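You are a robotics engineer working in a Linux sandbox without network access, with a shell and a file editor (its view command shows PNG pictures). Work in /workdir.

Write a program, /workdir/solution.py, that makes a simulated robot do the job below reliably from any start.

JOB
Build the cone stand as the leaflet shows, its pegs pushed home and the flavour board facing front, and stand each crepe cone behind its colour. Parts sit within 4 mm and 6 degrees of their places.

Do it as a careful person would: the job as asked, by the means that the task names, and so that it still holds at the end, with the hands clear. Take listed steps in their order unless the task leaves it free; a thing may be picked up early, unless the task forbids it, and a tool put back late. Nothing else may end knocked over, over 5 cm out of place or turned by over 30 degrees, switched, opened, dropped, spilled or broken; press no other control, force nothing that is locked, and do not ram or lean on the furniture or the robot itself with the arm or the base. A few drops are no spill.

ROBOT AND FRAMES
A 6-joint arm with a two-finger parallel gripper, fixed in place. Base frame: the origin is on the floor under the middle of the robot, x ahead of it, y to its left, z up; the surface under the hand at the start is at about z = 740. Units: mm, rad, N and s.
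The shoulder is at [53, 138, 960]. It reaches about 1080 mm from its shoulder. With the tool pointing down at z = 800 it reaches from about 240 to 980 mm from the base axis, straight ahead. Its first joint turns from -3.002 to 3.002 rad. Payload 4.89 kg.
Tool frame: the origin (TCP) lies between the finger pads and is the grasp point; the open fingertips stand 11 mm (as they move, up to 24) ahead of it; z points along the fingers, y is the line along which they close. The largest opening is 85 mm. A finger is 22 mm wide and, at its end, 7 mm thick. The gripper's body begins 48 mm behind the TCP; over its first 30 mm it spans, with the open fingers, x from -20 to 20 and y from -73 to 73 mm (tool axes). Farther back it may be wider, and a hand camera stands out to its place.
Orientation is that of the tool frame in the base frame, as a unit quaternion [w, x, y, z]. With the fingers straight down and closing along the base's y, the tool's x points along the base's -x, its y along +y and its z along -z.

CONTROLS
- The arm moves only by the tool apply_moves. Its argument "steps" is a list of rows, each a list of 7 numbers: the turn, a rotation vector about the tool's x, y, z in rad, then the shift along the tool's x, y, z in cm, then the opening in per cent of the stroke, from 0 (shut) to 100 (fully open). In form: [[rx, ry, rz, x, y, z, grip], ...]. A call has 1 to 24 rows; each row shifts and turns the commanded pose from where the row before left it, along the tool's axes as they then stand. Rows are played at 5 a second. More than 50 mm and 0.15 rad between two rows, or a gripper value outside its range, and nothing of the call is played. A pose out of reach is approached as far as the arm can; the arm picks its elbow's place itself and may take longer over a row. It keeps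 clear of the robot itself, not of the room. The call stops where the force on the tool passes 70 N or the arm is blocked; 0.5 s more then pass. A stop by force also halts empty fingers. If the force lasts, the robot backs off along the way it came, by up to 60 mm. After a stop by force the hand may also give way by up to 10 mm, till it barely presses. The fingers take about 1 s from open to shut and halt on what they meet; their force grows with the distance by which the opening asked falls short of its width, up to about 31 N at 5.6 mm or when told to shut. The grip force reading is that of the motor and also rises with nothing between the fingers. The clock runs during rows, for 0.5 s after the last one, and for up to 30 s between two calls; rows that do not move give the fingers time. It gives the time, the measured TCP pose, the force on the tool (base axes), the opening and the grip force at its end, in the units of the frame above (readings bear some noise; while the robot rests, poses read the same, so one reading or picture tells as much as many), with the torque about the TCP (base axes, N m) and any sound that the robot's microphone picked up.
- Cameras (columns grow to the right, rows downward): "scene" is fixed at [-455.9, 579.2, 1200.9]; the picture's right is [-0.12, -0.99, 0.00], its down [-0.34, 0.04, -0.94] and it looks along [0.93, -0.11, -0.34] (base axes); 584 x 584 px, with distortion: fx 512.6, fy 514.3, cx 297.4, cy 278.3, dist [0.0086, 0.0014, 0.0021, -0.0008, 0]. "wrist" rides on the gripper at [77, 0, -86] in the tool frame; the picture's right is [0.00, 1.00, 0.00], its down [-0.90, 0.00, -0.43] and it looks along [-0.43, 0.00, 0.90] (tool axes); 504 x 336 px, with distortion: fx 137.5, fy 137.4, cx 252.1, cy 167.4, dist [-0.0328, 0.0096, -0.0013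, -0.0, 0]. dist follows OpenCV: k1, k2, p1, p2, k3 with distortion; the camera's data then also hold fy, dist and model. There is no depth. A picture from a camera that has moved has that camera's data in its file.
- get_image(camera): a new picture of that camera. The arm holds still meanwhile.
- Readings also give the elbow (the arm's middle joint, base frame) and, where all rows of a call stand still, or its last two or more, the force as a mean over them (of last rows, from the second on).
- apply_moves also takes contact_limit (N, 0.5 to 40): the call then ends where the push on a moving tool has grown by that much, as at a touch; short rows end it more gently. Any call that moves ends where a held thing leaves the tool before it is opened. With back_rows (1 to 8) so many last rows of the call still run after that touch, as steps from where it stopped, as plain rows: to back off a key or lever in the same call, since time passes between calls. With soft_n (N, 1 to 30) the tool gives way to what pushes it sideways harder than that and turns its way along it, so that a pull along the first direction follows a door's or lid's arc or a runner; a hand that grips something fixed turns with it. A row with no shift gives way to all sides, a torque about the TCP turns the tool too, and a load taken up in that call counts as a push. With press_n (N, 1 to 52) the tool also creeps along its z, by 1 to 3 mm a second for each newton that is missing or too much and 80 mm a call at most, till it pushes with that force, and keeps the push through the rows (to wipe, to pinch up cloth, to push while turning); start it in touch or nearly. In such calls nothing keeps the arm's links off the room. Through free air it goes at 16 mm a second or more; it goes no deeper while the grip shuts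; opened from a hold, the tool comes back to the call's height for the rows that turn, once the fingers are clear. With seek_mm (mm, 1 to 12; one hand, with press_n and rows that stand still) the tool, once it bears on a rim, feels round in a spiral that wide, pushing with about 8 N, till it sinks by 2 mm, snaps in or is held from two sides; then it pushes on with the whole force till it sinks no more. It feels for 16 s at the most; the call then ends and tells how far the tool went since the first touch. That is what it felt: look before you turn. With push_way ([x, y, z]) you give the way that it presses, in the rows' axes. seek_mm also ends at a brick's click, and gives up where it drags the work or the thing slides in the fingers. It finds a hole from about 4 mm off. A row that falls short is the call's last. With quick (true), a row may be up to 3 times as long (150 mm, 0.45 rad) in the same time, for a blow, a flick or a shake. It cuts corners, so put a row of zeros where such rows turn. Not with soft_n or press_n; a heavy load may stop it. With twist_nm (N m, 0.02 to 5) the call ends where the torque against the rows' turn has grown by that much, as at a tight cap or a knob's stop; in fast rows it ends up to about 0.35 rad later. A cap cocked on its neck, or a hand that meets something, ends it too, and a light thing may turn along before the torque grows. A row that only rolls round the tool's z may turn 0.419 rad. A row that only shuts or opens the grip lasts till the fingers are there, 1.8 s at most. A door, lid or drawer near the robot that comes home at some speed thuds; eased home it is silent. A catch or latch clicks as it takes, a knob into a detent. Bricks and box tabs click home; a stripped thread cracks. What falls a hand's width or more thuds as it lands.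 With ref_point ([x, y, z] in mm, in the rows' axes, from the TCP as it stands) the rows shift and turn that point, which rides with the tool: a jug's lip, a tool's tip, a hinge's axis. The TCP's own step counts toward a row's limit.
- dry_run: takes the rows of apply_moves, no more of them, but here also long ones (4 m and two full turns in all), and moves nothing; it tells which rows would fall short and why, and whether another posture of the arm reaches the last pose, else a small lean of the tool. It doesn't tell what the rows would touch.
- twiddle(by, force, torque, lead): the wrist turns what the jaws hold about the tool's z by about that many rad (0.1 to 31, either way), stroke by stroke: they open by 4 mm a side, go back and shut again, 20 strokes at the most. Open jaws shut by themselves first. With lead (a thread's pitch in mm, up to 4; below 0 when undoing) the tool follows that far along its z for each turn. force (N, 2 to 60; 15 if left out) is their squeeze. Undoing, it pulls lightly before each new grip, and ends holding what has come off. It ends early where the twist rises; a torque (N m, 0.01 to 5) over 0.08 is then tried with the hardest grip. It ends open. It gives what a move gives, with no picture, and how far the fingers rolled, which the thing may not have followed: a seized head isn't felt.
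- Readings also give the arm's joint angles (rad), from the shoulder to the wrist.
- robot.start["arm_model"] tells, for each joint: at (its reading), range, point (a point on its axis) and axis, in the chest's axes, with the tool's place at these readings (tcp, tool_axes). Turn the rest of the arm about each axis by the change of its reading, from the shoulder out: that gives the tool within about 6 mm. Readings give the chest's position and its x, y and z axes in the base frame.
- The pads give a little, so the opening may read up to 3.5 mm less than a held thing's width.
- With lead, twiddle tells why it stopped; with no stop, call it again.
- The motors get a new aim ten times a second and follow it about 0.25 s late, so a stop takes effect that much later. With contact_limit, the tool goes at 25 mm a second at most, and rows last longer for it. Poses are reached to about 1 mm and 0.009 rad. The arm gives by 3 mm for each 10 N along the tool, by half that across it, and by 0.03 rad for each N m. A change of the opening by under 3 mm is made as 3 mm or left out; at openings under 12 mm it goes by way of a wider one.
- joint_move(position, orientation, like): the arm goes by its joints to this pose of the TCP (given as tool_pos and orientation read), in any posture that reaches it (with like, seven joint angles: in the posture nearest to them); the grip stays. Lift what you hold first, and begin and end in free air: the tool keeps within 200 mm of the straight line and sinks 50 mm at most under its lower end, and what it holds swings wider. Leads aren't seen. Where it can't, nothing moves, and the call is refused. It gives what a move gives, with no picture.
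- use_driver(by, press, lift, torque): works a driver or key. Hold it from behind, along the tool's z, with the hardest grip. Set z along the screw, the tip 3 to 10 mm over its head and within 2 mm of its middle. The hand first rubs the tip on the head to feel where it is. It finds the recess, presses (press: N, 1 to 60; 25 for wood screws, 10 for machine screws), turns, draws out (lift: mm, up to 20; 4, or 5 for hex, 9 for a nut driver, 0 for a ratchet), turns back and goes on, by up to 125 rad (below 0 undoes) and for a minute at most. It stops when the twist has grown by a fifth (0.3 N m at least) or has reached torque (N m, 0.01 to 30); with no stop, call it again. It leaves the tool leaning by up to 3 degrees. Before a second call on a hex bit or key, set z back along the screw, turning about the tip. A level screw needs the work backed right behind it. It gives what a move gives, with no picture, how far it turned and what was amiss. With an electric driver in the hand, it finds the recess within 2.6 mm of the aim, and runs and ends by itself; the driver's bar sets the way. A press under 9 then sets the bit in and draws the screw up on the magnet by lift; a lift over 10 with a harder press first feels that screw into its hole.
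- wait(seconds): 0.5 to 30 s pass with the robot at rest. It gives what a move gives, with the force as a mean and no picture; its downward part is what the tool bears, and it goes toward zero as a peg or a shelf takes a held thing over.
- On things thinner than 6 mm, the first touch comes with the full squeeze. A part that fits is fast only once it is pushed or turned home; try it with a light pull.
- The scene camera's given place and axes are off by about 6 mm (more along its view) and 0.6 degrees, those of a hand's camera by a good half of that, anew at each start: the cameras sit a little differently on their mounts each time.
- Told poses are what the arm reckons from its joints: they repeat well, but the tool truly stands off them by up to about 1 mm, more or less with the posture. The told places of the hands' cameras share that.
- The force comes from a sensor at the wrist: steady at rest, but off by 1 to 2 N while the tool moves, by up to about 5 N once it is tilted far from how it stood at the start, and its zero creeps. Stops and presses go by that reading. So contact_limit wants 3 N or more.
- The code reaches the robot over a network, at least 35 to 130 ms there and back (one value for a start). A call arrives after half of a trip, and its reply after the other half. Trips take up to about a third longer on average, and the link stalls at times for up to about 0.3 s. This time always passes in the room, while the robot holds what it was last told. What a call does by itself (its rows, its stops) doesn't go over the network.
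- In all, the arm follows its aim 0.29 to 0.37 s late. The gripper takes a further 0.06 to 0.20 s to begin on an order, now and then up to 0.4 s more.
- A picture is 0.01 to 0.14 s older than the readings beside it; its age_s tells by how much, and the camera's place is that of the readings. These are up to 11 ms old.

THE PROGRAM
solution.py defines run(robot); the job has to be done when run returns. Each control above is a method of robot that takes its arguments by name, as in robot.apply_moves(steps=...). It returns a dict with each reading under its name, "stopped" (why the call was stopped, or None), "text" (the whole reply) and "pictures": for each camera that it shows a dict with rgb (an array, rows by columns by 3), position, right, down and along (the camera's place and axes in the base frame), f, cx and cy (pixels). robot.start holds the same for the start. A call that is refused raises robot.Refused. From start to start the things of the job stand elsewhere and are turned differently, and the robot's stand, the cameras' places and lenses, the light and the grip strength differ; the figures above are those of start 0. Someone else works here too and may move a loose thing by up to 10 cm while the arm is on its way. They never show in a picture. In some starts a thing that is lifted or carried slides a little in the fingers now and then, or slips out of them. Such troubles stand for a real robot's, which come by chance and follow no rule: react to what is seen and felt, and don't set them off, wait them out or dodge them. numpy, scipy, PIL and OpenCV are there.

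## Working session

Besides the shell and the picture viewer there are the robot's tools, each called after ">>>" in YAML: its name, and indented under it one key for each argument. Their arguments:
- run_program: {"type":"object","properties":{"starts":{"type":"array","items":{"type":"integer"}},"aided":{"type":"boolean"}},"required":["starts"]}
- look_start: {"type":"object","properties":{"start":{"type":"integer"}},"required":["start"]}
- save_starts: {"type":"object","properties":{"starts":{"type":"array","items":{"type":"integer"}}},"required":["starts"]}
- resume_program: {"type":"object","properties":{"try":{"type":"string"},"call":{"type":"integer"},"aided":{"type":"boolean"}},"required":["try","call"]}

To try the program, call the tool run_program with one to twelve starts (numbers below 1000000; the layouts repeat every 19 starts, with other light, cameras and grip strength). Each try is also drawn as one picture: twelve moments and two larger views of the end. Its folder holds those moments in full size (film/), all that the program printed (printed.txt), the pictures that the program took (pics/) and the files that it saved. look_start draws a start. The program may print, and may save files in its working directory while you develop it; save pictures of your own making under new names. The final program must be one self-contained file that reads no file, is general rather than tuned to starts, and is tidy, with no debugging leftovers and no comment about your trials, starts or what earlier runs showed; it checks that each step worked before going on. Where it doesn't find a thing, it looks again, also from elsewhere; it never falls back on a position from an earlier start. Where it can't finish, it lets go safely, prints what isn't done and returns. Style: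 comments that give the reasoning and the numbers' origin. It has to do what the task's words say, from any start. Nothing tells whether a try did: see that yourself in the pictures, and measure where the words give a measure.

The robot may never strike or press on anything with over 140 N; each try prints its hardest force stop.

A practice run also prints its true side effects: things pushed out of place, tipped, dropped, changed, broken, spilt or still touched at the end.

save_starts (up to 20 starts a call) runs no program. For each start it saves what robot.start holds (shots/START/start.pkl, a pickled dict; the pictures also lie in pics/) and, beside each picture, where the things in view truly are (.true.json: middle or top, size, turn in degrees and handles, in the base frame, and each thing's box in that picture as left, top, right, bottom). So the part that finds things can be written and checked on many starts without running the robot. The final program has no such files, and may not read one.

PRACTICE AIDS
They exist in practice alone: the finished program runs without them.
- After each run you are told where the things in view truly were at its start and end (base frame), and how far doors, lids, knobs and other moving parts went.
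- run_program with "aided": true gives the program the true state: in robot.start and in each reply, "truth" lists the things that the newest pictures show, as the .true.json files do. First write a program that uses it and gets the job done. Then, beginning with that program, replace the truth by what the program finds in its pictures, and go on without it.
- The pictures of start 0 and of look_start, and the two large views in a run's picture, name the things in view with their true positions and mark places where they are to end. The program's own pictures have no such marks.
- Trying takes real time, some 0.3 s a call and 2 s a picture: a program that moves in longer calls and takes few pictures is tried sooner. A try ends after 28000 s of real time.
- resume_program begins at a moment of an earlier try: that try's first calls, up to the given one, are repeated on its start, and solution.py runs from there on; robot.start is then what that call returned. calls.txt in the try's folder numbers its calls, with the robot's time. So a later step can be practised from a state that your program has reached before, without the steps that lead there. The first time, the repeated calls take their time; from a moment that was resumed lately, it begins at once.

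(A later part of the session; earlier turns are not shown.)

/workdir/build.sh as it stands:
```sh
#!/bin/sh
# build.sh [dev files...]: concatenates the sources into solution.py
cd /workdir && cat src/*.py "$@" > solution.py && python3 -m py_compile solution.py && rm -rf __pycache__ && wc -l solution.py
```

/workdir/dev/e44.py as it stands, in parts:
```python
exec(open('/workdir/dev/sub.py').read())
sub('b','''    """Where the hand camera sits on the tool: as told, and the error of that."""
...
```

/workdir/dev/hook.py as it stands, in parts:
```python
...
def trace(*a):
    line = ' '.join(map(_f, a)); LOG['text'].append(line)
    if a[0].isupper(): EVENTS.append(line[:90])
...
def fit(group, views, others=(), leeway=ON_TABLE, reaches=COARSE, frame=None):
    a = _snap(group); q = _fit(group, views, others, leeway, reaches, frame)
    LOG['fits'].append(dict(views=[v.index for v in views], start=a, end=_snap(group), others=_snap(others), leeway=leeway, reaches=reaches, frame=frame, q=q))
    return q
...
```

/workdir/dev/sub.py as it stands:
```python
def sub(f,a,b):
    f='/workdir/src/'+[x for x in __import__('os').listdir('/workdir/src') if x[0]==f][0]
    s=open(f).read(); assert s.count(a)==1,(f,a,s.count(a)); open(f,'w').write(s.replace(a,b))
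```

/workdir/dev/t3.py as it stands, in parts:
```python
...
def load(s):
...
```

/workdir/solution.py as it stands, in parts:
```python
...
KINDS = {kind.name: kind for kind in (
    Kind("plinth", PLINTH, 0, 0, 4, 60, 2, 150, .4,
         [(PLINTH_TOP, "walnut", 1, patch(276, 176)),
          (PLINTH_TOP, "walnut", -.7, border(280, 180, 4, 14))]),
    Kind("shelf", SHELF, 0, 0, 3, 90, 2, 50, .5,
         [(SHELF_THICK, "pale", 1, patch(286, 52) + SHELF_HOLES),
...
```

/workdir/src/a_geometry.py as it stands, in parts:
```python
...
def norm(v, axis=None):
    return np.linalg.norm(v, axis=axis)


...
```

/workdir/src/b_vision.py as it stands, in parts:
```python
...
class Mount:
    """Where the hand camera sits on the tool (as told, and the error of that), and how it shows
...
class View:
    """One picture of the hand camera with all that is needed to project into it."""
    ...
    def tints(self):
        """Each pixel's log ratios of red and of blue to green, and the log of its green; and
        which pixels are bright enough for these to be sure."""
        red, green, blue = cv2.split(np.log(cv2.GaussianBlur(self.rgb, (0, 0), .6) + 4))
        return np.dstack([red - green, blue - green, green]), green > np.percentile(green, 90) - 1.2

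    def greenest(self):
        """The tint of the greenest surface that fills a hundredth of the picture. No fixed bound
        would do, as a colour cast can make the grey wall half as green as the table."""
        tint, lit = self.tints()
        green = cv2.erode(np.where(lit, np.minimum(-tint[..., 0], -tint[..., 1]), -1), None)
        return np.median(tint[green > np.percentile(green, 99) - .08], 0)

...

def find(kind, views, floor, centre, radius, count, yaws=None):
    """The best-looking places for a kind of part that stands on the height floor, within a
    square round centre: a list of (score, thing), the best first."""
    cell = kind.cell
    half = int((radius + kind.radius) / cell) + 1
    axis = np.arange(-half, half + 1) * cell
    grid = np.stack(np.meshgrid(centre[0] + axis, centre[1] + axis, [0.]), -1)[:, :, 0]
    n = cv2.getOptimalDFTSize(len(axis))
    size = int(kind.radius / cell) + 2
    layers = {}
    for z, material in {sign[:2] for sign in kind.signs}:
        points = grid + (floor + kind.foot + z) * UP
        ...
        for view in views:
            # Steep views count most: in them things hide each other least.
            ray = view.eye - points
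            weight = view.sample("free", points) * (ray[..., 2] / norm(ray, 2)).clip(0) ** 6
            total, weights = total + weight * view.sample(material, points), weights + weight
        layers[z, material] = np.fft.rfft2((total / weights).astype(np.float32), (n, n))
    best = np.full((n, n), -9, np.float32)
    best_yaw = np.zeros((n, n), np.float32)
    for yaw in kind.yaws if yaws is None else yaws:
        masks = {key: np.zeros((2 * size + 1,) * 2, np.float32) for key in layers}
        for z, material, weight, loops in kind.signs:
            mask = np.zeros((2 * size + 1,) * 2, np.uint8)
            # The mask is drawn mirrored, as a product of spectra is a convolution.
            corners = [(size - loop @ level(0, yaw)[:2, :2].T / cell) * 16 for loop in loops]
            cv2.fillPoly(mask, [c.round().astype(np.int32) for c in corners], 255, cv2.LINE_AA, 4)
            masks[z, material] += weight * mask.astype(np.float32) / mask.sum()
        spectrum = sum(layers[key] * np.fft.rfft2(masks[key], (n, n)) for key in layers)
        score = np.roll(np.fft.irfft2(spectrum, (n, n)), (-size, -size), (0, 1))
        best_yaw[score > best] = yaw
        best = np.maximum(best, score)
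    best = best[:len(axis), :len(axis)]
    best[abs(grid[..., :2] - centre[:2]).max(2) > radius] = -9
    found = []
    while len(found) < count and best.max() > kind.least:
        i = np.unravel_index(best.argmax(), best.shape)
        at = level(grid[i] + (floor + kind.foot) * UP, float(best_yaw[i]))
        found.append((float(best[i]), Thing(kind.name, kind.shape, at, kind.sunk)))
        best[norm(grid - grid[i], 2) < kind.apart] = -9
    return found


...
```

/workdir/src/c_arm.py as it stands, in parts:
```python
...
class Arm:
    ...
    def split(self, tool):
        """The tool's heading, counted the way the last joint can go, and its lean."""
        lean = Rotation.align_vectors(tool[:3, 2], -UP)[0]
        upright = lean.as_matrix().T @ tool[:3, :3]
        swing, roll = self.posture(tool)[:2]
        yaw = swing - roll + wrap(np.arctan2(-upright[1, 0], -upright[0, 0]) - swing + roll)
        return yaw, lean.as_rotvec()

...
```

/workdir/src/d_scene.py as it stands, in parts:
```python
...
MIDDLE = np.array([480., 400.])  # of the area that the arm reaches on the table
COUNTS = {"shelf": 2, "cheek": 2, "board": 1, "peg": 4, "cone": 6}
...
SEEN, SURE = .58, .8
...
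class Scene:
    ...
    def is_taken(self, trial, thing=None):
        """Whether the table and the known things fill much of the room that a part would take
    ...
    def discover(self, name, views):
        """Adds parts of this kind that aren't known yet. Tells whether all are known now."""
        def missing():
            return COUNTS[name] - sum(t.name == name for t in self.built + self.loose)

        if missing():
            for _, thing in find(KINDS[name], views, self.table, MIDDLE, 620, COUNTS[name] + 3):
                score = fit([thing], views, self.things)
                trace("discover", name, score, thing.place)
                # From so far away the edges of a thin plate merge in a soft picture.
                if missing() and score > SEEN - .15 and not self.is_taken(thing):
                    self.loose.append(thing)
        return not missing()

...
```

>>> save_starts:
  starts: [240,241,242,243,244,245,246,247,248,249,250,251,252,253,254,255,256,257,258,259]

```text
shots/240: start.pkl, pics/000_scene.true.json, pics/000_wrist.true.json
shots/241: start.pkl, pics/000_scene.true.json, pics/000_wrist.true.json
shots/242: start.pkl, pics/000_scene.true.json, pics/000_wrist.true.json
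shots/243: start.pkl, pics/000_scene.true.json, pics/000_wrist.true.json
shots/244: start.pkl, pics/000_scene.true.json, pics/000_wrist.true.json
shots/245: start.pkl, pics/000_scene.true.json, pics/000_wrist.true.json
shots/246: start.pkl, pics/000_scene.true.json, pics/000_wrist.true.json
shots/247: start.pkl, pics/000_scene.true.json, pics/000_wrist.true.json
shots/248: start.pkl, pics/000_scene.true.json, pics/000_wrist.true.json
shots/249: start.pkl, pics/000_scene.true.json, pics/000_wrist.true.json
shots/250: start.pkl, pics/000_scene.true.json, pics/000_wrist.true.json
shots/251: start.pkl, pics/000_scene.true.json, pics/000_wrist.true.json
shots/252: start.pkl, pics/000_scene.true.json, pics/000_wrist.true.json
shots/253: start.pkl, pics/000_scene.true.json, pics/000_wrist.true.json
shots/254: start.pkl, pics/000_scene.true.json, pics/000_wrist.true.json
shots/255: start.pkl, pics/000_scene.true.json, pics/000_wrist.true.json
shots/256: start.pkl, pics/000_scene.true.json, pics/000_wrist.true.json
shots/257: start.pkl, pics/000_scene.true.json, pics/000_wrist.true.json
shots/258: start.pkl, pics/000_scene.true.json, pics/000_wrist.true.json
shots/259: start.pkl, pics/000_scene.true.json, pics/000_wrist.true.json
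```

>>> save_starts:
  starts: [260,261,262,263,264,265,266,267,268,269,270,271,272,273,274,275,276,277,278,279]

```text
shots/260: start.pkl, pics/000_scene.true.json, pics/000_wrist.true.json
shots/261: start.pkl, pics/000_scene.true.json, pics/000_wrist.true.json
shots/262: start.pkl, pics/000_scene.true.json, pics/000_wrist.true.json
shots/263: start.pkl, pics/000_scene.true.json, pics/000_wrist.true.json
shots/264: start.pkl, pics/000_scene.true.json, pics/000_wrist.true.json
shots/265: start.pkl, pics/000_scene.true.json, pics/000_wrist.true.json
shots/266: start.pkl, pics/000_scene.true.json, pics/000_wrist.true.json
shots/267: start.pkl, pics/000_scene.true.json, pics/000_wrist.true.json
shots/268: start.pkl, pics/000_scene.true.json, pics/000_wrist.true.json
shots/269: start.pkl, pics/000_scene.true.json, pics/000_wrist.true.json
shots/270: start.pkl, pics/000_scene.true.json, pics/000_wrist.true.json
shots/271: start.pkl, pics/000_scene.true.json, pics/000_wrist.true.json
shots/272: start.pkl, pics/000_scene.true.json, pics/000_wrist.true.json
shots/273: start.pkl, pics/000_scene.true.json, pics/000_wrist.true.json
shots/274: start.pkl, pics/000_scene.true.json, pics/000_wrist.true.json
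shots/275: start.pkl, pics/000_scene.true.json, pics/000_wrist.true.json
shots/276: start.pkl, pics/000_scene.true.json, pics/000_wrist.true.json
shots/277: start.pkl, pics/000_scene.true.json, pics/000_wrist.true.json
shots/278: start.pkl, pics/000_scene.true.json, pics/000_wrist.true.json
shots/279: start.pkl, pics/000_scene.true.json, pics/000_wrist.true.json
```

>>> save_starts:
  starts: [280,281,282,283,284,285,286,287,288,289,290,291,292,293,294,295,296,297,298,299]

```text
shots/280: start.pkl, pics/000_scene.true.json, pics/000_wrist.true.json
shots/281: start.pkl, pics/000_scene.true.json, pics/000_wrist.true.json
shots/282: start.pkl, pics/000_scene.true.json, pics/000_wrist.true.json
shots/283: start.pkl, pics/000_scene.true.json, pics/000_wrist.true.json
shots/284: start.pkl, pics/000_scene.true.json, pics/000_wrist.true.json
shots/285: start.pkl, pics/000_scene.true.json, pics/000_wrist.true.json
shots/286: start.pkl, pics/000_scene.true.json, pics/000_wrist.true.json
shots/287: start.pkl, pics/000_scene.true.json, pics/000_wrist.true.json
shots/288: start.pkl, pics/000_scene.true.json, pics/000_wrist.true.json
shots/289: start.pkl, pics/000_scene.true.json, pics/000_wrist.true.json
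shots/290: start.pkl, pics/000_scene.true.json, pics/000_wrist.true.json
shots/291: start.pkl, pics/000_scene.true.json, pics/000_wrist.true.json
shots/292: start.pkl, pics/000_scene.true.json, pics/000_wrist.true.json
shots/293: start.pkl, pics/000_scene.true.json, pics/000_wrist.true.json
shots/294: start.pkl, pics/000_scene.true.json, pics/000_wrist.true.json
shots/295: start.pkl, pics/000_scene.true.json, pics/000_wrist.true.json
shots/296: start.pkl, pics/000_scene.true.json, pics/000_wrist.true.json
shots/297: start.pkl, pics/000_scene.true.json, pics/000_wrist.true.json
shots/298: start.pkl, pics/000_scene.true.json, pics/000_wrist.true.json
shots/299: start.pkl, pics/000_scene.true.json, pics/000_wrist.true.json
```

```bash
cd /workdir && cat > dev/q9.py <<'E'
exec(open('/workdir/dev/lib.py').read())
rows=[]
for f in sorted(glob.glob('/workdir/shots/*/start.pkl'),key=lambda s:int(s.split('/')[-2])):
    s=pickle.load(open(f,'rb')); n=int(f.split('/')[-2])
    v=View(s['pictures']['wrist'],s,Mount()); g=v.greenest(); v.mount.green=g
    tint,lit=v.tints(); table=lit&(norm(tint[...,:2]-g[:2],2)<.1); table=cv2.erode(np.uint8(table),np.ones((7,7)))>0
    G=v.rgb[...,1]; grain=np.median(abs(G-cv2.GaussianBlur(G,(0,0),1.5))[table])*1.48
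    gx=norm(np.dstack(np.gradient(cv2.GaussianBlur(G,(0,0),.4))),2); gb=norm(np.dstack(np.gradient(cv2.GaussianBlur(G,(0,0),2))),2)
    sel=gb>np.percentile(gb,98); sharp=np.percentile(gx[sel],80)/np.percentile(gb[sel],80)
    sat=(v.rgb[...,0]>250).mean()*100
    rows.append([n,n%19,*g,g[0]+g[1],grain,sharp,sat,v.focus[0]])
R=np.array(rows); np.save('/workdir/dev/cams.npy',R)
for k,name in zip(range(2,10),'red blue light sum grain sharp sat f'.split()):
    o=np.argsort(R[:,k]); print(name,np.percentile(R[:,k],[0,10,50,90,100]),'low',R[o[:5],0].astype(int),'high',R[o[::-1][:5],0].astype(int))
print(s.keys()); print(s['text'][:600])
E
python3 dev/q9.py
```

```text
red [-0.38 -0.28 -0.24 -0.2  -0.15] low [254 285 257 112 218] high [ 16 269 297 222  13]
blue [-0.35 -0.31 -0.27 -0.21 -0.16] low [240 261 220  18 106] high [256 112 110 233 229]
light [4.59 4.8  4.95 5.11 5.44] low [  6 298 282 289 204] high [271 287 100  17 297]
sum [-0.58 -0.55 -0.51 -0.46 -0.42] low [254 217 113 206 220] high [256 226 241  15 297]
grain [0.71 0.86 1.32 2.07 2.31] low [264 115 203 201 263] high [224 274 260 109 116]
sharp [1.66 1.9  2.24 2.7  2.99] low [283 211 297 201 118] high [248 224 216   4 225]
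sat [ 0.    0.    0.13  4.02 10.72] low [  1   6 112 110 105] high [ 13 291 271 233 242]
f [137.5 137.5 137.5 137.5 137.5] low [0 1 2 3 4] high [299 298 297 296 295]
dict_keys(['stopped', 'text', 'time_s', 'tool_pos', 'orientation', 'contact_force', 'torque', 'width', 'gripper_force', 'joint angles', 'elbow', 'chest position', 'chest axes', 'pictures', 'arm_model'])
time_s: 0.0
tool_pos: [367.6, 238.1, 1038.5]
orientation: [0.0, 0.0, 1.0, 0.0]
contact_force: [0.0, 0.0, 0.0]
torque: [0.0, 0.0, 0.0]
width: 85.1
gripper_force: 0.1
joint angles: [0.307, -0.279, 0.0, 2.077, 1.798, 1.571, 0.307]
elbow: [-54.1, -29.0, 1368.9]
chest position: [-0.0, 0.3, 959.9]
chest axes: [[1.0, 0.0, 0.0], [0.0, 1.0, 0.0], [0.0, 0.0, 1.0]]
```

```bash
cd /workdir && grep -n "find(" src/*.py | cut -c1-150 && cat > dev/e45.py <<'E'
exec(open('/workdir/dev/sub.py').read())
sub('b','''def find(kind, views, floor, centre, radius, count, yaws=None):
    """The best-looking places for a kind of part that stands on the height floor, within a
    square round centre: a list of (score, thing), the best first."""
''','''def find(kind, views, floor, centre, radius, count, strictness=1.):
    """The best-looking places for a kind of part that stands on the height floor, within a
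    square round centre: a list of (score, thing), the best first."""
''')
sub('b','kind.yaws if yaws is None else yaws:','kind.yaws:')
sub('b','best.max() > kind.least:','best.max() > strictness * kind.least:')
sub('d','''        if missing():
            for _, thing in find(KINDS[name], views, self.table, MIDDLE, 620, COUNTS[name] + 3):
                score = fit([thing], views, self.things)
                trace("discover", name, score, thing.place)
                # From so far away the edges of a thin plate merge in a soft picture.
                if missing() and score > SEEN - .15 and not self.is_taken(thing):
''','''        kind = KINDS[name]
        if missing():
            for looks, thing in find(kind, views, self.table, MIDDLE, 620, COUNTS[name] + 3, .5):
                score = fit([thing], views, self.things)
                trace("discover", name, looks / kind.least, score, thing.place)
                # Either colours or edges must be good: from so far away, a thin plate's edges
                # merge in a soft picture.
                enough = SEEN - .15 if looks > kind.least else SURE
                if missing() and score > enough and not self.is_taken(thing):
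''')
E
python3 dev/e45.py && ./build.sh dev/hook.py
```

```text
src/b_vision.py:375:def find(kind, views, floor, centre, radius, count, yaws=None):
src/d_scene.py:149:                self.calibrate(find(KINDS["plinth"], views, self.table, MIDDLE, 620, 2))
src/d_scene.py:157:        self.fixtures = [t for _, t in find(KINDS["leaflet"], views, self.table, MIDDLE, 620, 1)]
src/d_scene.py:178:            found = find(KINDS["plinth"], views, self.table, plinth.place, 130, 1)
src/d_scene.py:206:            for _, thing in find(KINDS[name], views, self.table, MIDDLE, 620, COUNTS[name] + 3):
src/d_scene.py:222:            for _, trial in find(KINDS[thing.name], views, self.table, thing.place, radius,
src/d_scene.py:260:        poses += [t.at for _, t in find(KINDS[thing.name], views, self.table, centre, radius,
src/d_scene.py:327:                       for _, t in find(KINDS["plinth"], views, self.table, at[:3, 3], 130, 1)]
2318 solution.py
```

>>> run_program:
  starts: [23,254,269,256,298,271,224,283]
  aided: true

```text
start 23: the program ran to its end; ended at 1129 s after 624 calls; force stops 0; side effects: none; picture: runs/042_start23/film.png
truly, at the start (base frame, mm): stand plinth middle [530.0, 400.0, 753.0], turned -40.0 degrees; stand cheek middle [345.0, 584.0, 825.0], turned -55.0 degrees; stand cheek middle [377.0, 538.0, 825.0], turned -55.0 degrees; cone shelf middle [283.0, 376.0, 746.0], turned -62.0 degrees; locking peg middle [144.0, 510.0, 748.0], turned 62.0 degrees; locking peg middle [649.0, -23.0, 748.0], turned 87.0 degrees; red crepe cone middle [789.0, 187.0, 814.0], turned -32.0 degrees; yellow crepe cone middle [811.0, 84.0, 814.0], turned -32.0 degrees; brown crepe cone middle [686.0, 162.0, 814.0], turned -32.0 degrees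; cone shelf middle [535.0, 146.0, 746.0], turned 133.0 degrees; locking peg middle [187.0, 562.0, 748.0], turned 137.0 degrees; locking peg middle [568.0, 8.0, 748.0], turned -43.0 degrees; red crepe cone middle [851.0, 148.0, 814.0], turned -32.0 degrees; yellow crepe cone middle [748.0, 123.0, 814.0], turned -32.0 degrees; brown crepe cone middle [726.0, 227.0, 814.0], turned -32.0 degrees; flavour board middle [276.0, 666.0, 773.0], turned 14.0 degrees
truly, at the end (base frame, mm): stand plinth middle [530.0, 401.0, 753.0], turned -40.0 degrees; stand cheek middle [451.0, 481.0, 829.0], turned -40.0 degrees; stand cheek middle [622.0, 337.0, 829.0], turned -40.0 degrees; cone shelf middle [561.0, 437.0, 886.0], turned 140.0 degrees; locking peg middle [472.0, 511.0, 900.0], turned 140.0 degrees; locking peg middle [649.0, 363.0, 900.0], turned -40.0 degrees; red crepe cone middle [509.0, 481.0, 886.0], turned 5.0 degrees; yellow crepe cone middle [513.0, 381.0, 846.0], turned 92.0 degrees; brown crepe cone middle [565.0, 337.0, 846.0], turned 140.0 degrees; cone shelf middle [513.0, 381.0, 846.0], turned -40.0 degrees; locking peg middle [425.0, 455.0, 860.0], turned 139.0 degrees; locking peg middle [602.0, 306.0, 860.0], turned -39.0 degrees; red crepe cone middle [461.0, 425.0, 846.0], turned 50.0 degrees; yellow crepe cone middle [561.0, 437.0, 886.0], turned 5.0 degrees; brown crepe cone middle [613.0, 394.0, 886.0], turned 5.0 degrees; flavour board middle [482.0, 343.0, 777.0], turned -40.0 degrees
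The stand is built and filled.
built 15 cpu 158 seen 15 worst shelf 0.8 cheek 0.5 board 0.9 peg 2.2 cone 1.5 tilt 0 yrbyrb TROUBLE shelf the shelf is no longer where it was [283.6 375.9 775.9]|DROPPED shelf the part slipped out of the fingers [534.7 146.6 790.9]

start 254: the program ran to its end; ended at 1121 s after 595 calls; force stops 0; side effects: none; picture: runs/042_start254/film.png
truly, at the start (base frame, mm): stand plinth middle [587.0, 358.0, 753.0], turned -45.0 degrees; stand cheek middle [363.0, 520.0, 825.0], turned -45.0 degrees; stand cheek middle [403.0, 481.0, 825.0], turned -45.0 degrees; cone shelf middle [313.0, 335.0, 746.0], turned 131.0 degrees; locking peg middle [136.0, 524.0, 748.0], turned -132.0 degrees; locking peg middle [821.0, -80.0, 748.0], turned 53.0 degrees; red crepe cone middle [835.0, 190.0, 814.0], turned -46.0 degrees; yellow crepe cone middle [832.0, 84.0, 814.0], turned -46.0 degrees; brown crepe cone middle [729.0, 191.0, 814.0], turned -46.0 degrees; cone shelf middle [554.0, 113.0, 746.0], turned -55.0 degrees; locking peg middle [215.0, 553.0, 748.0], turned -179.0 degrees; locking peg middle [736.0, 68.0, 748.0], turned 35.0 degrees; red crepe cone middle [886.0, 137.0, 814.0], turned -46.0 degrees; yellow crepe cone middle [780.0, 137.0, 814.0], turned -46.0 degrees; brown crepe cone middle [784.0, 243.0, 814.0], turned -46.0 degrees; flavour board middle [351.0, 596.0, 773.0], turned 41.0 degrees
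truly, at the end (base frame, mm): stand plinth middle [587.0, 358.0, 753.0], turned -45.0 degrees; stand cheek middle [515.0, 444.0, 829.0], turned -45.0 degrees; stand cheek middle [673.0, 286.0, 829.0], turned -45.0 degrees; cone shelf middle [620.0, 391.0, 886.0], turned -45.0 degrees; locking peg middle [539.0, 472.0, 900.0], turned 135.0 degrees; locking peg middle [702.0, 310.0, 900.0], turned -45.0 degrees; red crepe cone middle [572.0, 439.0, 886.0], turned -18.0 degrees; yellow crepe cone middle [567.0, 339.0, 846.0], turned 0.0 degrees; brown crepe cone middle [616.0, 291.0, 846.0], turned 117.0 degrees; cone shelf middle [567.0, 339.0, 846.0], turned 135.0 degrees; locking peg middle [486.0, 420.0, 860.0], turned 135.0 degrees; red crepe cone middle [519.0, 387.0, 846.0], turned 27.0 degrees; yellow crepe cone middle [620.0, 391.0, 886.0], turned -90.0 degrees; brown crepe cone middle [668.0, 343.0, 886.0], turned -90.0 degrees; flavour board middle [533.0, 304.0, 777.0], turned -45.0 degrees; grooved block middle [383.0, 500.0, 750.0], turned -45.0 degrees
The stand is built and filled.
built 15 cpu 188 seen 15 worst shelf 0.9 cheek 0.3 board 0.4 peg 1.3 cone 1.4 tilt 0 yrbyrb TROUBLE shelf the shelf is no longer where it was [311.7 336.2 776.5]

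start 269: the program ran to its end; ended at 1104 s after 572 calls; force stops 0; side effects: none; picture: runs/042_start269/film.png
truly, at the start (base frame, mm): stand plinth middle [517.0, 368.0, 753.0], turned 131.0 degrees; stand cheek middle [333.0, 558.0, 825.0], turned -47.0 degrees; stand cheek middle [371.0, 518.0, 825.0], turned -47.0 degrees; cone shelf middle [306.0, 361.0, 746.0], turned -43.0 degrees; locking peg middle [85.0, 541.0, 748.0], turned -69.0 degrees; locking peg middle [570.0, 6.0, 748.0], turned -22.0 degrees; red crepe cone middle [819.0, 180.0, 814.0], turned -48.0 degrees; yellow crepe cone middle [813.0, 74.0, 814.0], turned -48.0 degrees; brown crepe cone middle [713.0, 184.0, 814.0], turned -48.0 degrees; cone shelf middle [537.0, 130.0, 746.0], turned -43.0 degrees; locking peg middle [193.0, 523.0, 748.0], turned 135.0 degrees; locking peg middle [681.0, 93.0, 748.0], turned -17.0 degrees; red crepe cone middle [869.0, 126.0, 814.0], turned -48.0 degrees; yellow crepe cone middle [763.0, 129.0, 814.0], turned -48.0 degrees; brown crepe cone middle [769.0, 235.0, 814.0], turned -48.0 degrees; flavour board middle [341.0, 703.0, 773.0], turned 19.0 degrees
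truly, at the end (base frame, mm): stand plinth middle [517.0, 368.0, 753.0], turned 131.0 degrees; stand cheek middle [582.0, 277.0, 829.0], turned 131.0 degrees; stand cheek middle [436.0, 446.0, 829.0], turned 131.0 degrees; cone shelf middle [537.0, 385.0, 846.0], turned -49.0 degrees; locking peg middle [405.0, 424.0, 900.0], turned 131.0 degrees; locking peg middle [556.0, 250.0, 900.0], turned -49.0 degrees; red crepe cone middle [525.0, 286.0, 886.0], turned 158.0 degrees; yellow crepe cone middle [537.0, 385.0, 846.0], turned -172.0 degrees; brown crepe cone middle [436.0, 388.0, 886.0], turned 84.0 degrees; cone shelf middle [480.0, 337.0, 886.0], turned -49.0 degrees; locking peg middle [461.0, 472.0, 860.0], turned 132.0 degrees; locking peg middle [613.0, 298.0, 860.0], turned -49.0 degrees; red crepe cone middle [581.0, 333.0, 846.0], turned -158.0 degrees; yellow crepe cone middle [480.0, 337.0, 886.0], turned -85.0 degrees; brown crepe cone middle [493.0, 436.0, 846.0], turned -67.0 degrees
The stand is built and filled.
built 15 cpu 153 seen 15 worst shelf 1.5 cheek 0.9 board 0.4 peg 1.8 cone 2.0 tilt 0 yrbyrb

start 256: the program ran to its end; ended at 1171 s after 611 calls; force stops 0; side effects: none; picture: runs/042_start256/film.png
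truly, at the start (base frame, mm): stand plinth middle [484.0, 496.0, 753.0], turned -34.0 degrees; stand cheek middle [304.0, 726.0, 825.0], turned -63.0 degrees; stand cheek middle [330.0, 676.0, 825.0], turned -63.0 degrees; cone shelf middle [224.0, 482.0, 746.0], turned -44.0 degrees; locking peg middle [34.0, 760.0, 748.0], turned -56.0 degrees; locking peg middle [635.0, 83.0, 748.0], turned -53.0 degrees; red crepe cone middle [745.0, 310.0, 814.0], turned -51.0 degrees; yellow crepe cone middle [732.0, 205.0, 814.0], turned -51.0 degrees; brown crepe cone middle [639.0, 320.0, 814.0], turned -51.0 degrees; cone shelf middle [453.0, 270.0, 746.0], turned -49.0 degrees; locking peg middle [160.0, 633.0, 748.0], turned 121.0 degrees; locking peg middle [621.0, 213.0, 748.0], turned -25.0 degrees; red crepe cone middle [791.0, 253.0, 814.0], turned -51.0 degrees; yellow crepe cone middle [686.0, 262.0, 814.0], turned -51.0 degrees; brown crepe cone middle [698.0, 368.0, 814.0], turned -51.0 degrees; flavour board middle [214.0, 778.0, 773.0], turned 34.0 degrees
truly, at the end (base frame, mm): stand plinth middle [484.0, 496.0, 753.0], turned -34.0 degrees; stand cheek middle [397.0, 568.0, 829.0], turned -34.0 degrees; stand cheek middle [581.0, 441.0, 829.0], turned -34.0 degrees; cone shelf middle [511.0, 536.0, 886.0], turned 145.0 degrees; locking peg middle [416.0, 601.0, 900.0], turned 145.0 degrees; locking peg middle [606.0, 470.0, 900.0], turned -34.0 degrees; red crepe cone middle [455.0, 574.0, 886.0], turned -17.0 degrees; yellow crepe cone middle [469.0, 475.0, 846.0], turned 4.0 degrees; brown crepe cone middle [525.0, 436.0, 846.0], turned 126.0 degrees; cone shelf middle [469.0, 475.0, 846.0], turned 145.0 degrees; locking peg middle [373.0,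 540.0, 860.0], turned 145.0 degrees; locking peg middle [564.0, 409.0, 860.0], turned -34.0 degrees; red crepe cone middle [413.0, 513.0, 846.0], turned 33.0 degrees; yellow crepe cone middle [511.0, 536.0, 886.0], turned -176.0 degrees; brown crepe cone middle [567.0, 497.0, 886.0], turned -83.0 degrees; flavour board middle [441.0, 434.0, 777.0], turned -34.0 degrees
The stand is built and filled.
built 15 cpu 188 seen 15 worst shelf 1.3 cheek 1.6 board 1.1 peg 2.9 cone 1.8 tilt 0 yrbyrb DROPPED shelf the part slipped out of the fingers [224.8 483.8 791.9]

start 298: the program ran to its end; ended at 1463 s after 744 calls; force stops 0; side effects: none; picture: runs/042_start298/film.png
truly, at the start (base frame, mm): stand plinth middle [548.0, 388.0, 753.0], turned -44.0 degrees; stand cheek middle [366.0, 595.0, 825.0], turned -60.0 degrees; stand cheek middle [394.0, 546.0, 825.0], turned -60.0 degrees; cone shelf middle [325.0, 364.0, 746.0], turned -47.0 degrees; locking peg middle [63.0, 527.0, 748.0], turned -82.0 degrees; locking peg middle [691.0, -59.0, 748.0], turned -168.0 degrees; red crepe cone middle [804.0, 137.0, 814.0], turned -52.0 degrees; yellow crepe cone middle [790.0, 32.0, 814.0], turned -52.0 degrees; brown crepe cone middle [699.0, 149.0, 814.0], turned -52.0 degrees; cone shelf middle [556.0, 119.0, 746.0], turned -46.0 degrees; locking peg middle [158.0, 437.0, 748.0], turned 132.0 degrees; locking peg middle [740.0, -23.0, 748.0], turned -44.0 degrees; red crepe cone middle [850.0, 79.0, 814.0], turned -52.0 degrees; yellow crepe cone middle [744.0, 90.0, 814.0], turned -52.0 degrees; brown crepe cone middle [758.0, 196.0, 814.0], turned -52.0 degrees; flavour board middle [269.0, 631.0, 773.0], turned 42.0 degrees
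truly, at the end (base frame, mm): stand plinth middle [548.0, 388.0, 753.0], turned -44.0 degrees; stand cheek middle [474.0, 473.0, 829.0], turned -43.0 degrees; stand cheek middle [636.0, 319.0, 829.0], turned -43.0 degrees; cone shelf middle [530.0, 369.0, 846.0], turned 137.0 degrees; locking peg middle [497.0, 502.0, 900.0], turned 137.0 degrees; locking peg middle [664.0, 344.0, 900.0], turned -43.0 degrees; red crepe cone middle [531.0, 469.0, 886.0], turned -24.0 degrees; yellow crepe cone middle [530.0, 369.0, 846.0], turned -7.0 degrees; brown crepe cone middle [579.0, 322.0, 846.0], turned 115.0 degrees; cone shelf middle [581.0, 423.0, 886.0], turned 137.0 degrees; locking peg middle [446.0, 448.0, 860.0], turned 136.0 degrees; locking peg middle [613.0, 289.0, 860.0], turned -44.0 degrees; red crepe cone middle [480.0, 415.0, 846.0], turned 23.0 degrees; yellow crepe cone middle [581.0, 423.0, 886.0], turned 179.0 degrees; brown crepe cone middle [630.0, 376.0, 886.0], turned -97.0 degrees; flavour board middle [495.0, 333.0, 777.0], turned -44.0 degrees
The stand is built and filled.
built 15 cpu 292 seen 15 worst shelf 1.2 cheek 1.7 board 0.4 peg 1.9 cone 1.8 tilt 1 yrbyrb DROPPED peg the part slipped out of the fingers [400.8 472.1 937.0]

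start 271: the program ran to its end; ended at 1000 s after 540 calls; force stops 0; side effects: none; picture: runs/042_start271/film.png
truly, at the start (base frame, mm): stand plinth middle [525.0, 525.0, 753.0], turned -54.0 degrees; stand cheek middle [317.0, 700.0, 825.0], turned -44.0 degrees; stand cheek middle [358.0, 661.0, 825.0], turned -44.0 degrees; cone shelf middle [273.0, 468.0, 746.0], turned -45.0 degrees; locking peg middle [157.0, 741.0, 748.0], turned 16.0 degrees; locking peg middle [665.0, 212.0, 748.0], turned -70.0 degrees; red crepe cone middle [776.0, 358.0, 814.0], turned -30.0 degrees; yellow crepe cone middle [802.0, 255.0, 814.0], turned -30.0 degrees; brown crepe cone middle [674.0, 329.0, 814.0], turned -30.0 degrees; cone shelf middle [530.0, 245.0, 746.0], turned -43.0 degrees; locking peg middle [132.0, 672.0, 748.0], turned 147.0 degrees; locking peg middle [757.0, 120.0, 748.0], turned 105.0 degrees; red crepe cone middle [840.0, 320.0, 814.0], turned -30.0 degrees; yellow crepe cone middle [738.0, 292.0, 814.0], turned -30.0 degrees; brown crepe cone middle [712.0, 395.0, 814.0], turned -30.0 degrees; flavour board middle [311.0, 813.0, 773.0], turned 55.0 degrees
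truly, at the end (base frame, mm): stand plinth middle [525.0, 525.0, 753.0], turned -54.0 degrees; stand cheek middle [467.0, 621.0, 829.0], turned -54.0 degrees; stand cheek middle [599.0, 441.0, 829.0], turned -54.0 degrees; cone shelf middle [503.0, 509.0, 846.0], turned 126.0 degrees; locking peg middle [494.0, 645.0, 900.0], turned 127.0 degrees; locking peg middle [571.0, 416.0, 860.0], turned -54.0 degrees; red crepe cone middle [522.0, 608.0, 886.0], turned -9.0 degrees; yellow crepe cone middle [503.0, 509.0, 846.0], turned 81.0 degrees; brown crepe cone middle [543.0, 454.0, 846.0], turned 126.0 degrees; cone shelf middle [563.0, 553.0, 886.0], turned 126.0 degrees; locking peg middle [434.0, 603.0, 860.0], turned 126.0 degrees; locking peg middle [631.0, 459.0, 900.0], turned -54.0 degrees; red crepe cone middle [462.0, 564.0, 846.0], turned 36.0 degrees; yellow crepe cone middle [563.0, 553.0, 886.0], turned -9.0 degrees; brown crepe cone middle [603.0, 498.0, 886.0], turned -11.0 degrees; flavour board middle [463.0, 481.0, 777.0], turned -54.0 degrees
The stand is built and filled.
built 15 cpu 133 seen 15 worst shelf 0.4 cheek 0.7 board 0.8 peg 2.6 cone 1.6 tilt 0 yrbyrb

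start 224: the program ran to its end; ended at 1072 s after 609 calls; force stops 0; side effects: none; picture: runs/042_start224/film.png
truly, at the start (base frame, mm): stand plinth middle [462.0, 461.0, 753.0], turned -50.0 degrees; stand cheek middle [273.0, 644.0, 825.0], turned -50.0 degrees; stand cheek middle [309.0, 600.0, 825.0], turned -50.0 degrees; cone shelf middle [242.0, 433.0, 746.0], turned -35.0 degrees; locking peg middle [56.0, 608.0, 748.0], turned 111.0 degrees; locking peg middle [619.0, 160.0, 748.0], turned -22.0 degrees; red crepe cone middle [729.0, 270.0, 814.0], turned -54.0 degrees; yellow crepe cone middle [712.0, 165.0, 814.0], turned -54.0 degrees; brown crepe cone middle [624.0, 284.0, 814.0], turned -54.0 degrees; cone shelf middle [440.0, 177.0, 746.0], turned -46.0 degrees; locking peg middle [190.0, 667.0, 748.0], turned 151.0 degrees; locking peg middle [660.0, 49.0, 748.0], turned -69.0 degrees; red crepe cone middle [773.0, 210.0, 814.0], turned -54.0 degrees; yellow crepe cone middle [668.0, 225.0, 814.0], turned -54.0 degrees; brown crepe cone middle [685.0, 330.0, 814.0], turned -54.0 degrees; flavour board middle [278.0, 800.0, 773.0], turned 45.0 degrees
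truly, at the end (base frame, mm): stand plinth middle [462.0, 461.0, 753.0], turned -50.0 degrees; stand cheek middle [398.0, 553.0, 829.0], turned -50.0 degrees; stand cheek middle [541.0, 382.0, 829.0], turned -50.0 degrees; cone shelf middle [441.0, 443.0, 846.0], turned 130.0 degrees; locking peg middle [424.0, 579.0, 900.0], turned 130.0 degrees; locking peg middle [516.0, 355.0, 860.0], turned -50.0 degrees; red crepe cone middle [454.0, 543.0, 886.0], turned -27.0 degrees; yellow crepe cone middle [441.0, 443.0, 846.0], turned -14.0 degrees; brown crepe cone middle [541.0, 438.0, 886.0], turned -101.0 degrees; cone shelf middle [498.0, 490.0, 886.0], turned 130.0 degrees; locking peg middle [367.0, 532.0, 860.0], turned 130.0 degrees; locking peg middle [572.0, 402.0, 900.0], turned -50.0 degrees; red crepe cone middle [398.0, 495.0, 846.0], turned 14.0 degrees; yellow crepe cone middle [498.0, 490.0, 886.0], turned 166.0 degrees; brown crepe cone middle [485.0, 391.0, 846.0], turned -70.0 degrees; flavour board middle [404.0, 413.0, 777.0], turned -50.0 degrees
The stand is built and filled.
built 15 cpu 125 seen 15 worst shelf 1.2 cheek 0.7 board 0.9 peg 1.9 cone 1.7 tilt 0 yrbyrb

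start 283: the program ran to its end; ended at 1146 s after 608 calls; force stops 0; side effects: none; picture: runs/042_start283/film.png
truly, at the start (base frame, mm): stand plinth middle [611.0, 559.0, 753.0], turned -55.0 degrees; stand cheek middle [436.0, 783.0, 825.0], turned -32.0 degrees; stand cheek middle [483.0, 753.0, 825.0], turned -32.0 degrees; cone shelf middle [341.0, 573.0, 746.0], turned 143.0 degrees; locking peg middle [212.0, 700.0, 748.0], turned -166.0 degrees; locking peg middle [722.0, 277.0, 748.0], turned -36.0 degrees; red crepe cone middle [863.0, 389.0, 814.0], turned -37.0 degrees; yellow crepe cone middle [877.0, 284.0, 814.0], turned -37.0 degrees; brown crepe cone middle [759.0, 372.0, 814.0], turned -37.0 degrees; cone shelf middle [598.0, 314.0, 746.0], turned -45.0 degrees; locking peg middle [209.0, 779.0, 748.0], turned 163.0 degrees; locking peg middle [744.0, 184.0, 748.0], turned -78.0 degrees; red crepe cone middle [923.0, 345.0, 814.0], turned -37.0 degrees; yellow crepe cone middle [818.0, 328.0, 814.0], turned -37.0 degrees; brown crepe cone middle [804.0, 433.0, 814.0], turned -37.0 degrees; flavour board middle [318.0, 848.0, 773.0], turned 65.0 degrees
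truly, at the end (base frame, mm): stand plinth middle [610.0, 559.0, 753.0], turned -55.0 degrees; stand cheek middle [554.0, 656.0, 829.0], turned -55.0 degrees; stand cheek middle [682.0, 472.0, 829.0], turned -55.0 degrees; cone shelf middle [649.0, 585.0, 886.0], turned -55.0 degrees; locking peg middle [523.0, 638.0, 860.0], turned 125.0 degrees; locking peg middle [654.0, 448.0, 860.0], turned -55.0 degrees; red crepe cone middle [610.0, 641.0, 886.0], turned -91.0 degrees; yellow crepe cone middle [588.0, 543.0, 846.0], turned -15.0 degrees; brown crepe cone middle [627.0, 487.0, 846.0], turned 115.0 degrees; cone shelf middle [588.0, 543.0, 846.0], turned 125.0 degrees; locking peg middle [582.0, 680.0, 900.0], turned 125.0 degrees; locking peg middle [715.0, 490.0, 900.0], turned -55.0 degrees; red crepe cone middle [549.0, 599.0, 846.0], turned -61.0 degrees; yellow crepe cone middle [649.0, 585.0, 886.0], turned 166.0 degrees; brown crepe cone middle [688.0, 529.0, 886.0], turned -108.0 degrees; flavour board middle [548.0, 516.0, 777.0], turned -55.0 degrees
The stand is built and filled.
built 15 cpu 186 seen 15 worst shelf 1.1 cheek 1.1 board 0.6 peg 2.7 cone 1.7 tilt 0 yrbyrb
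```

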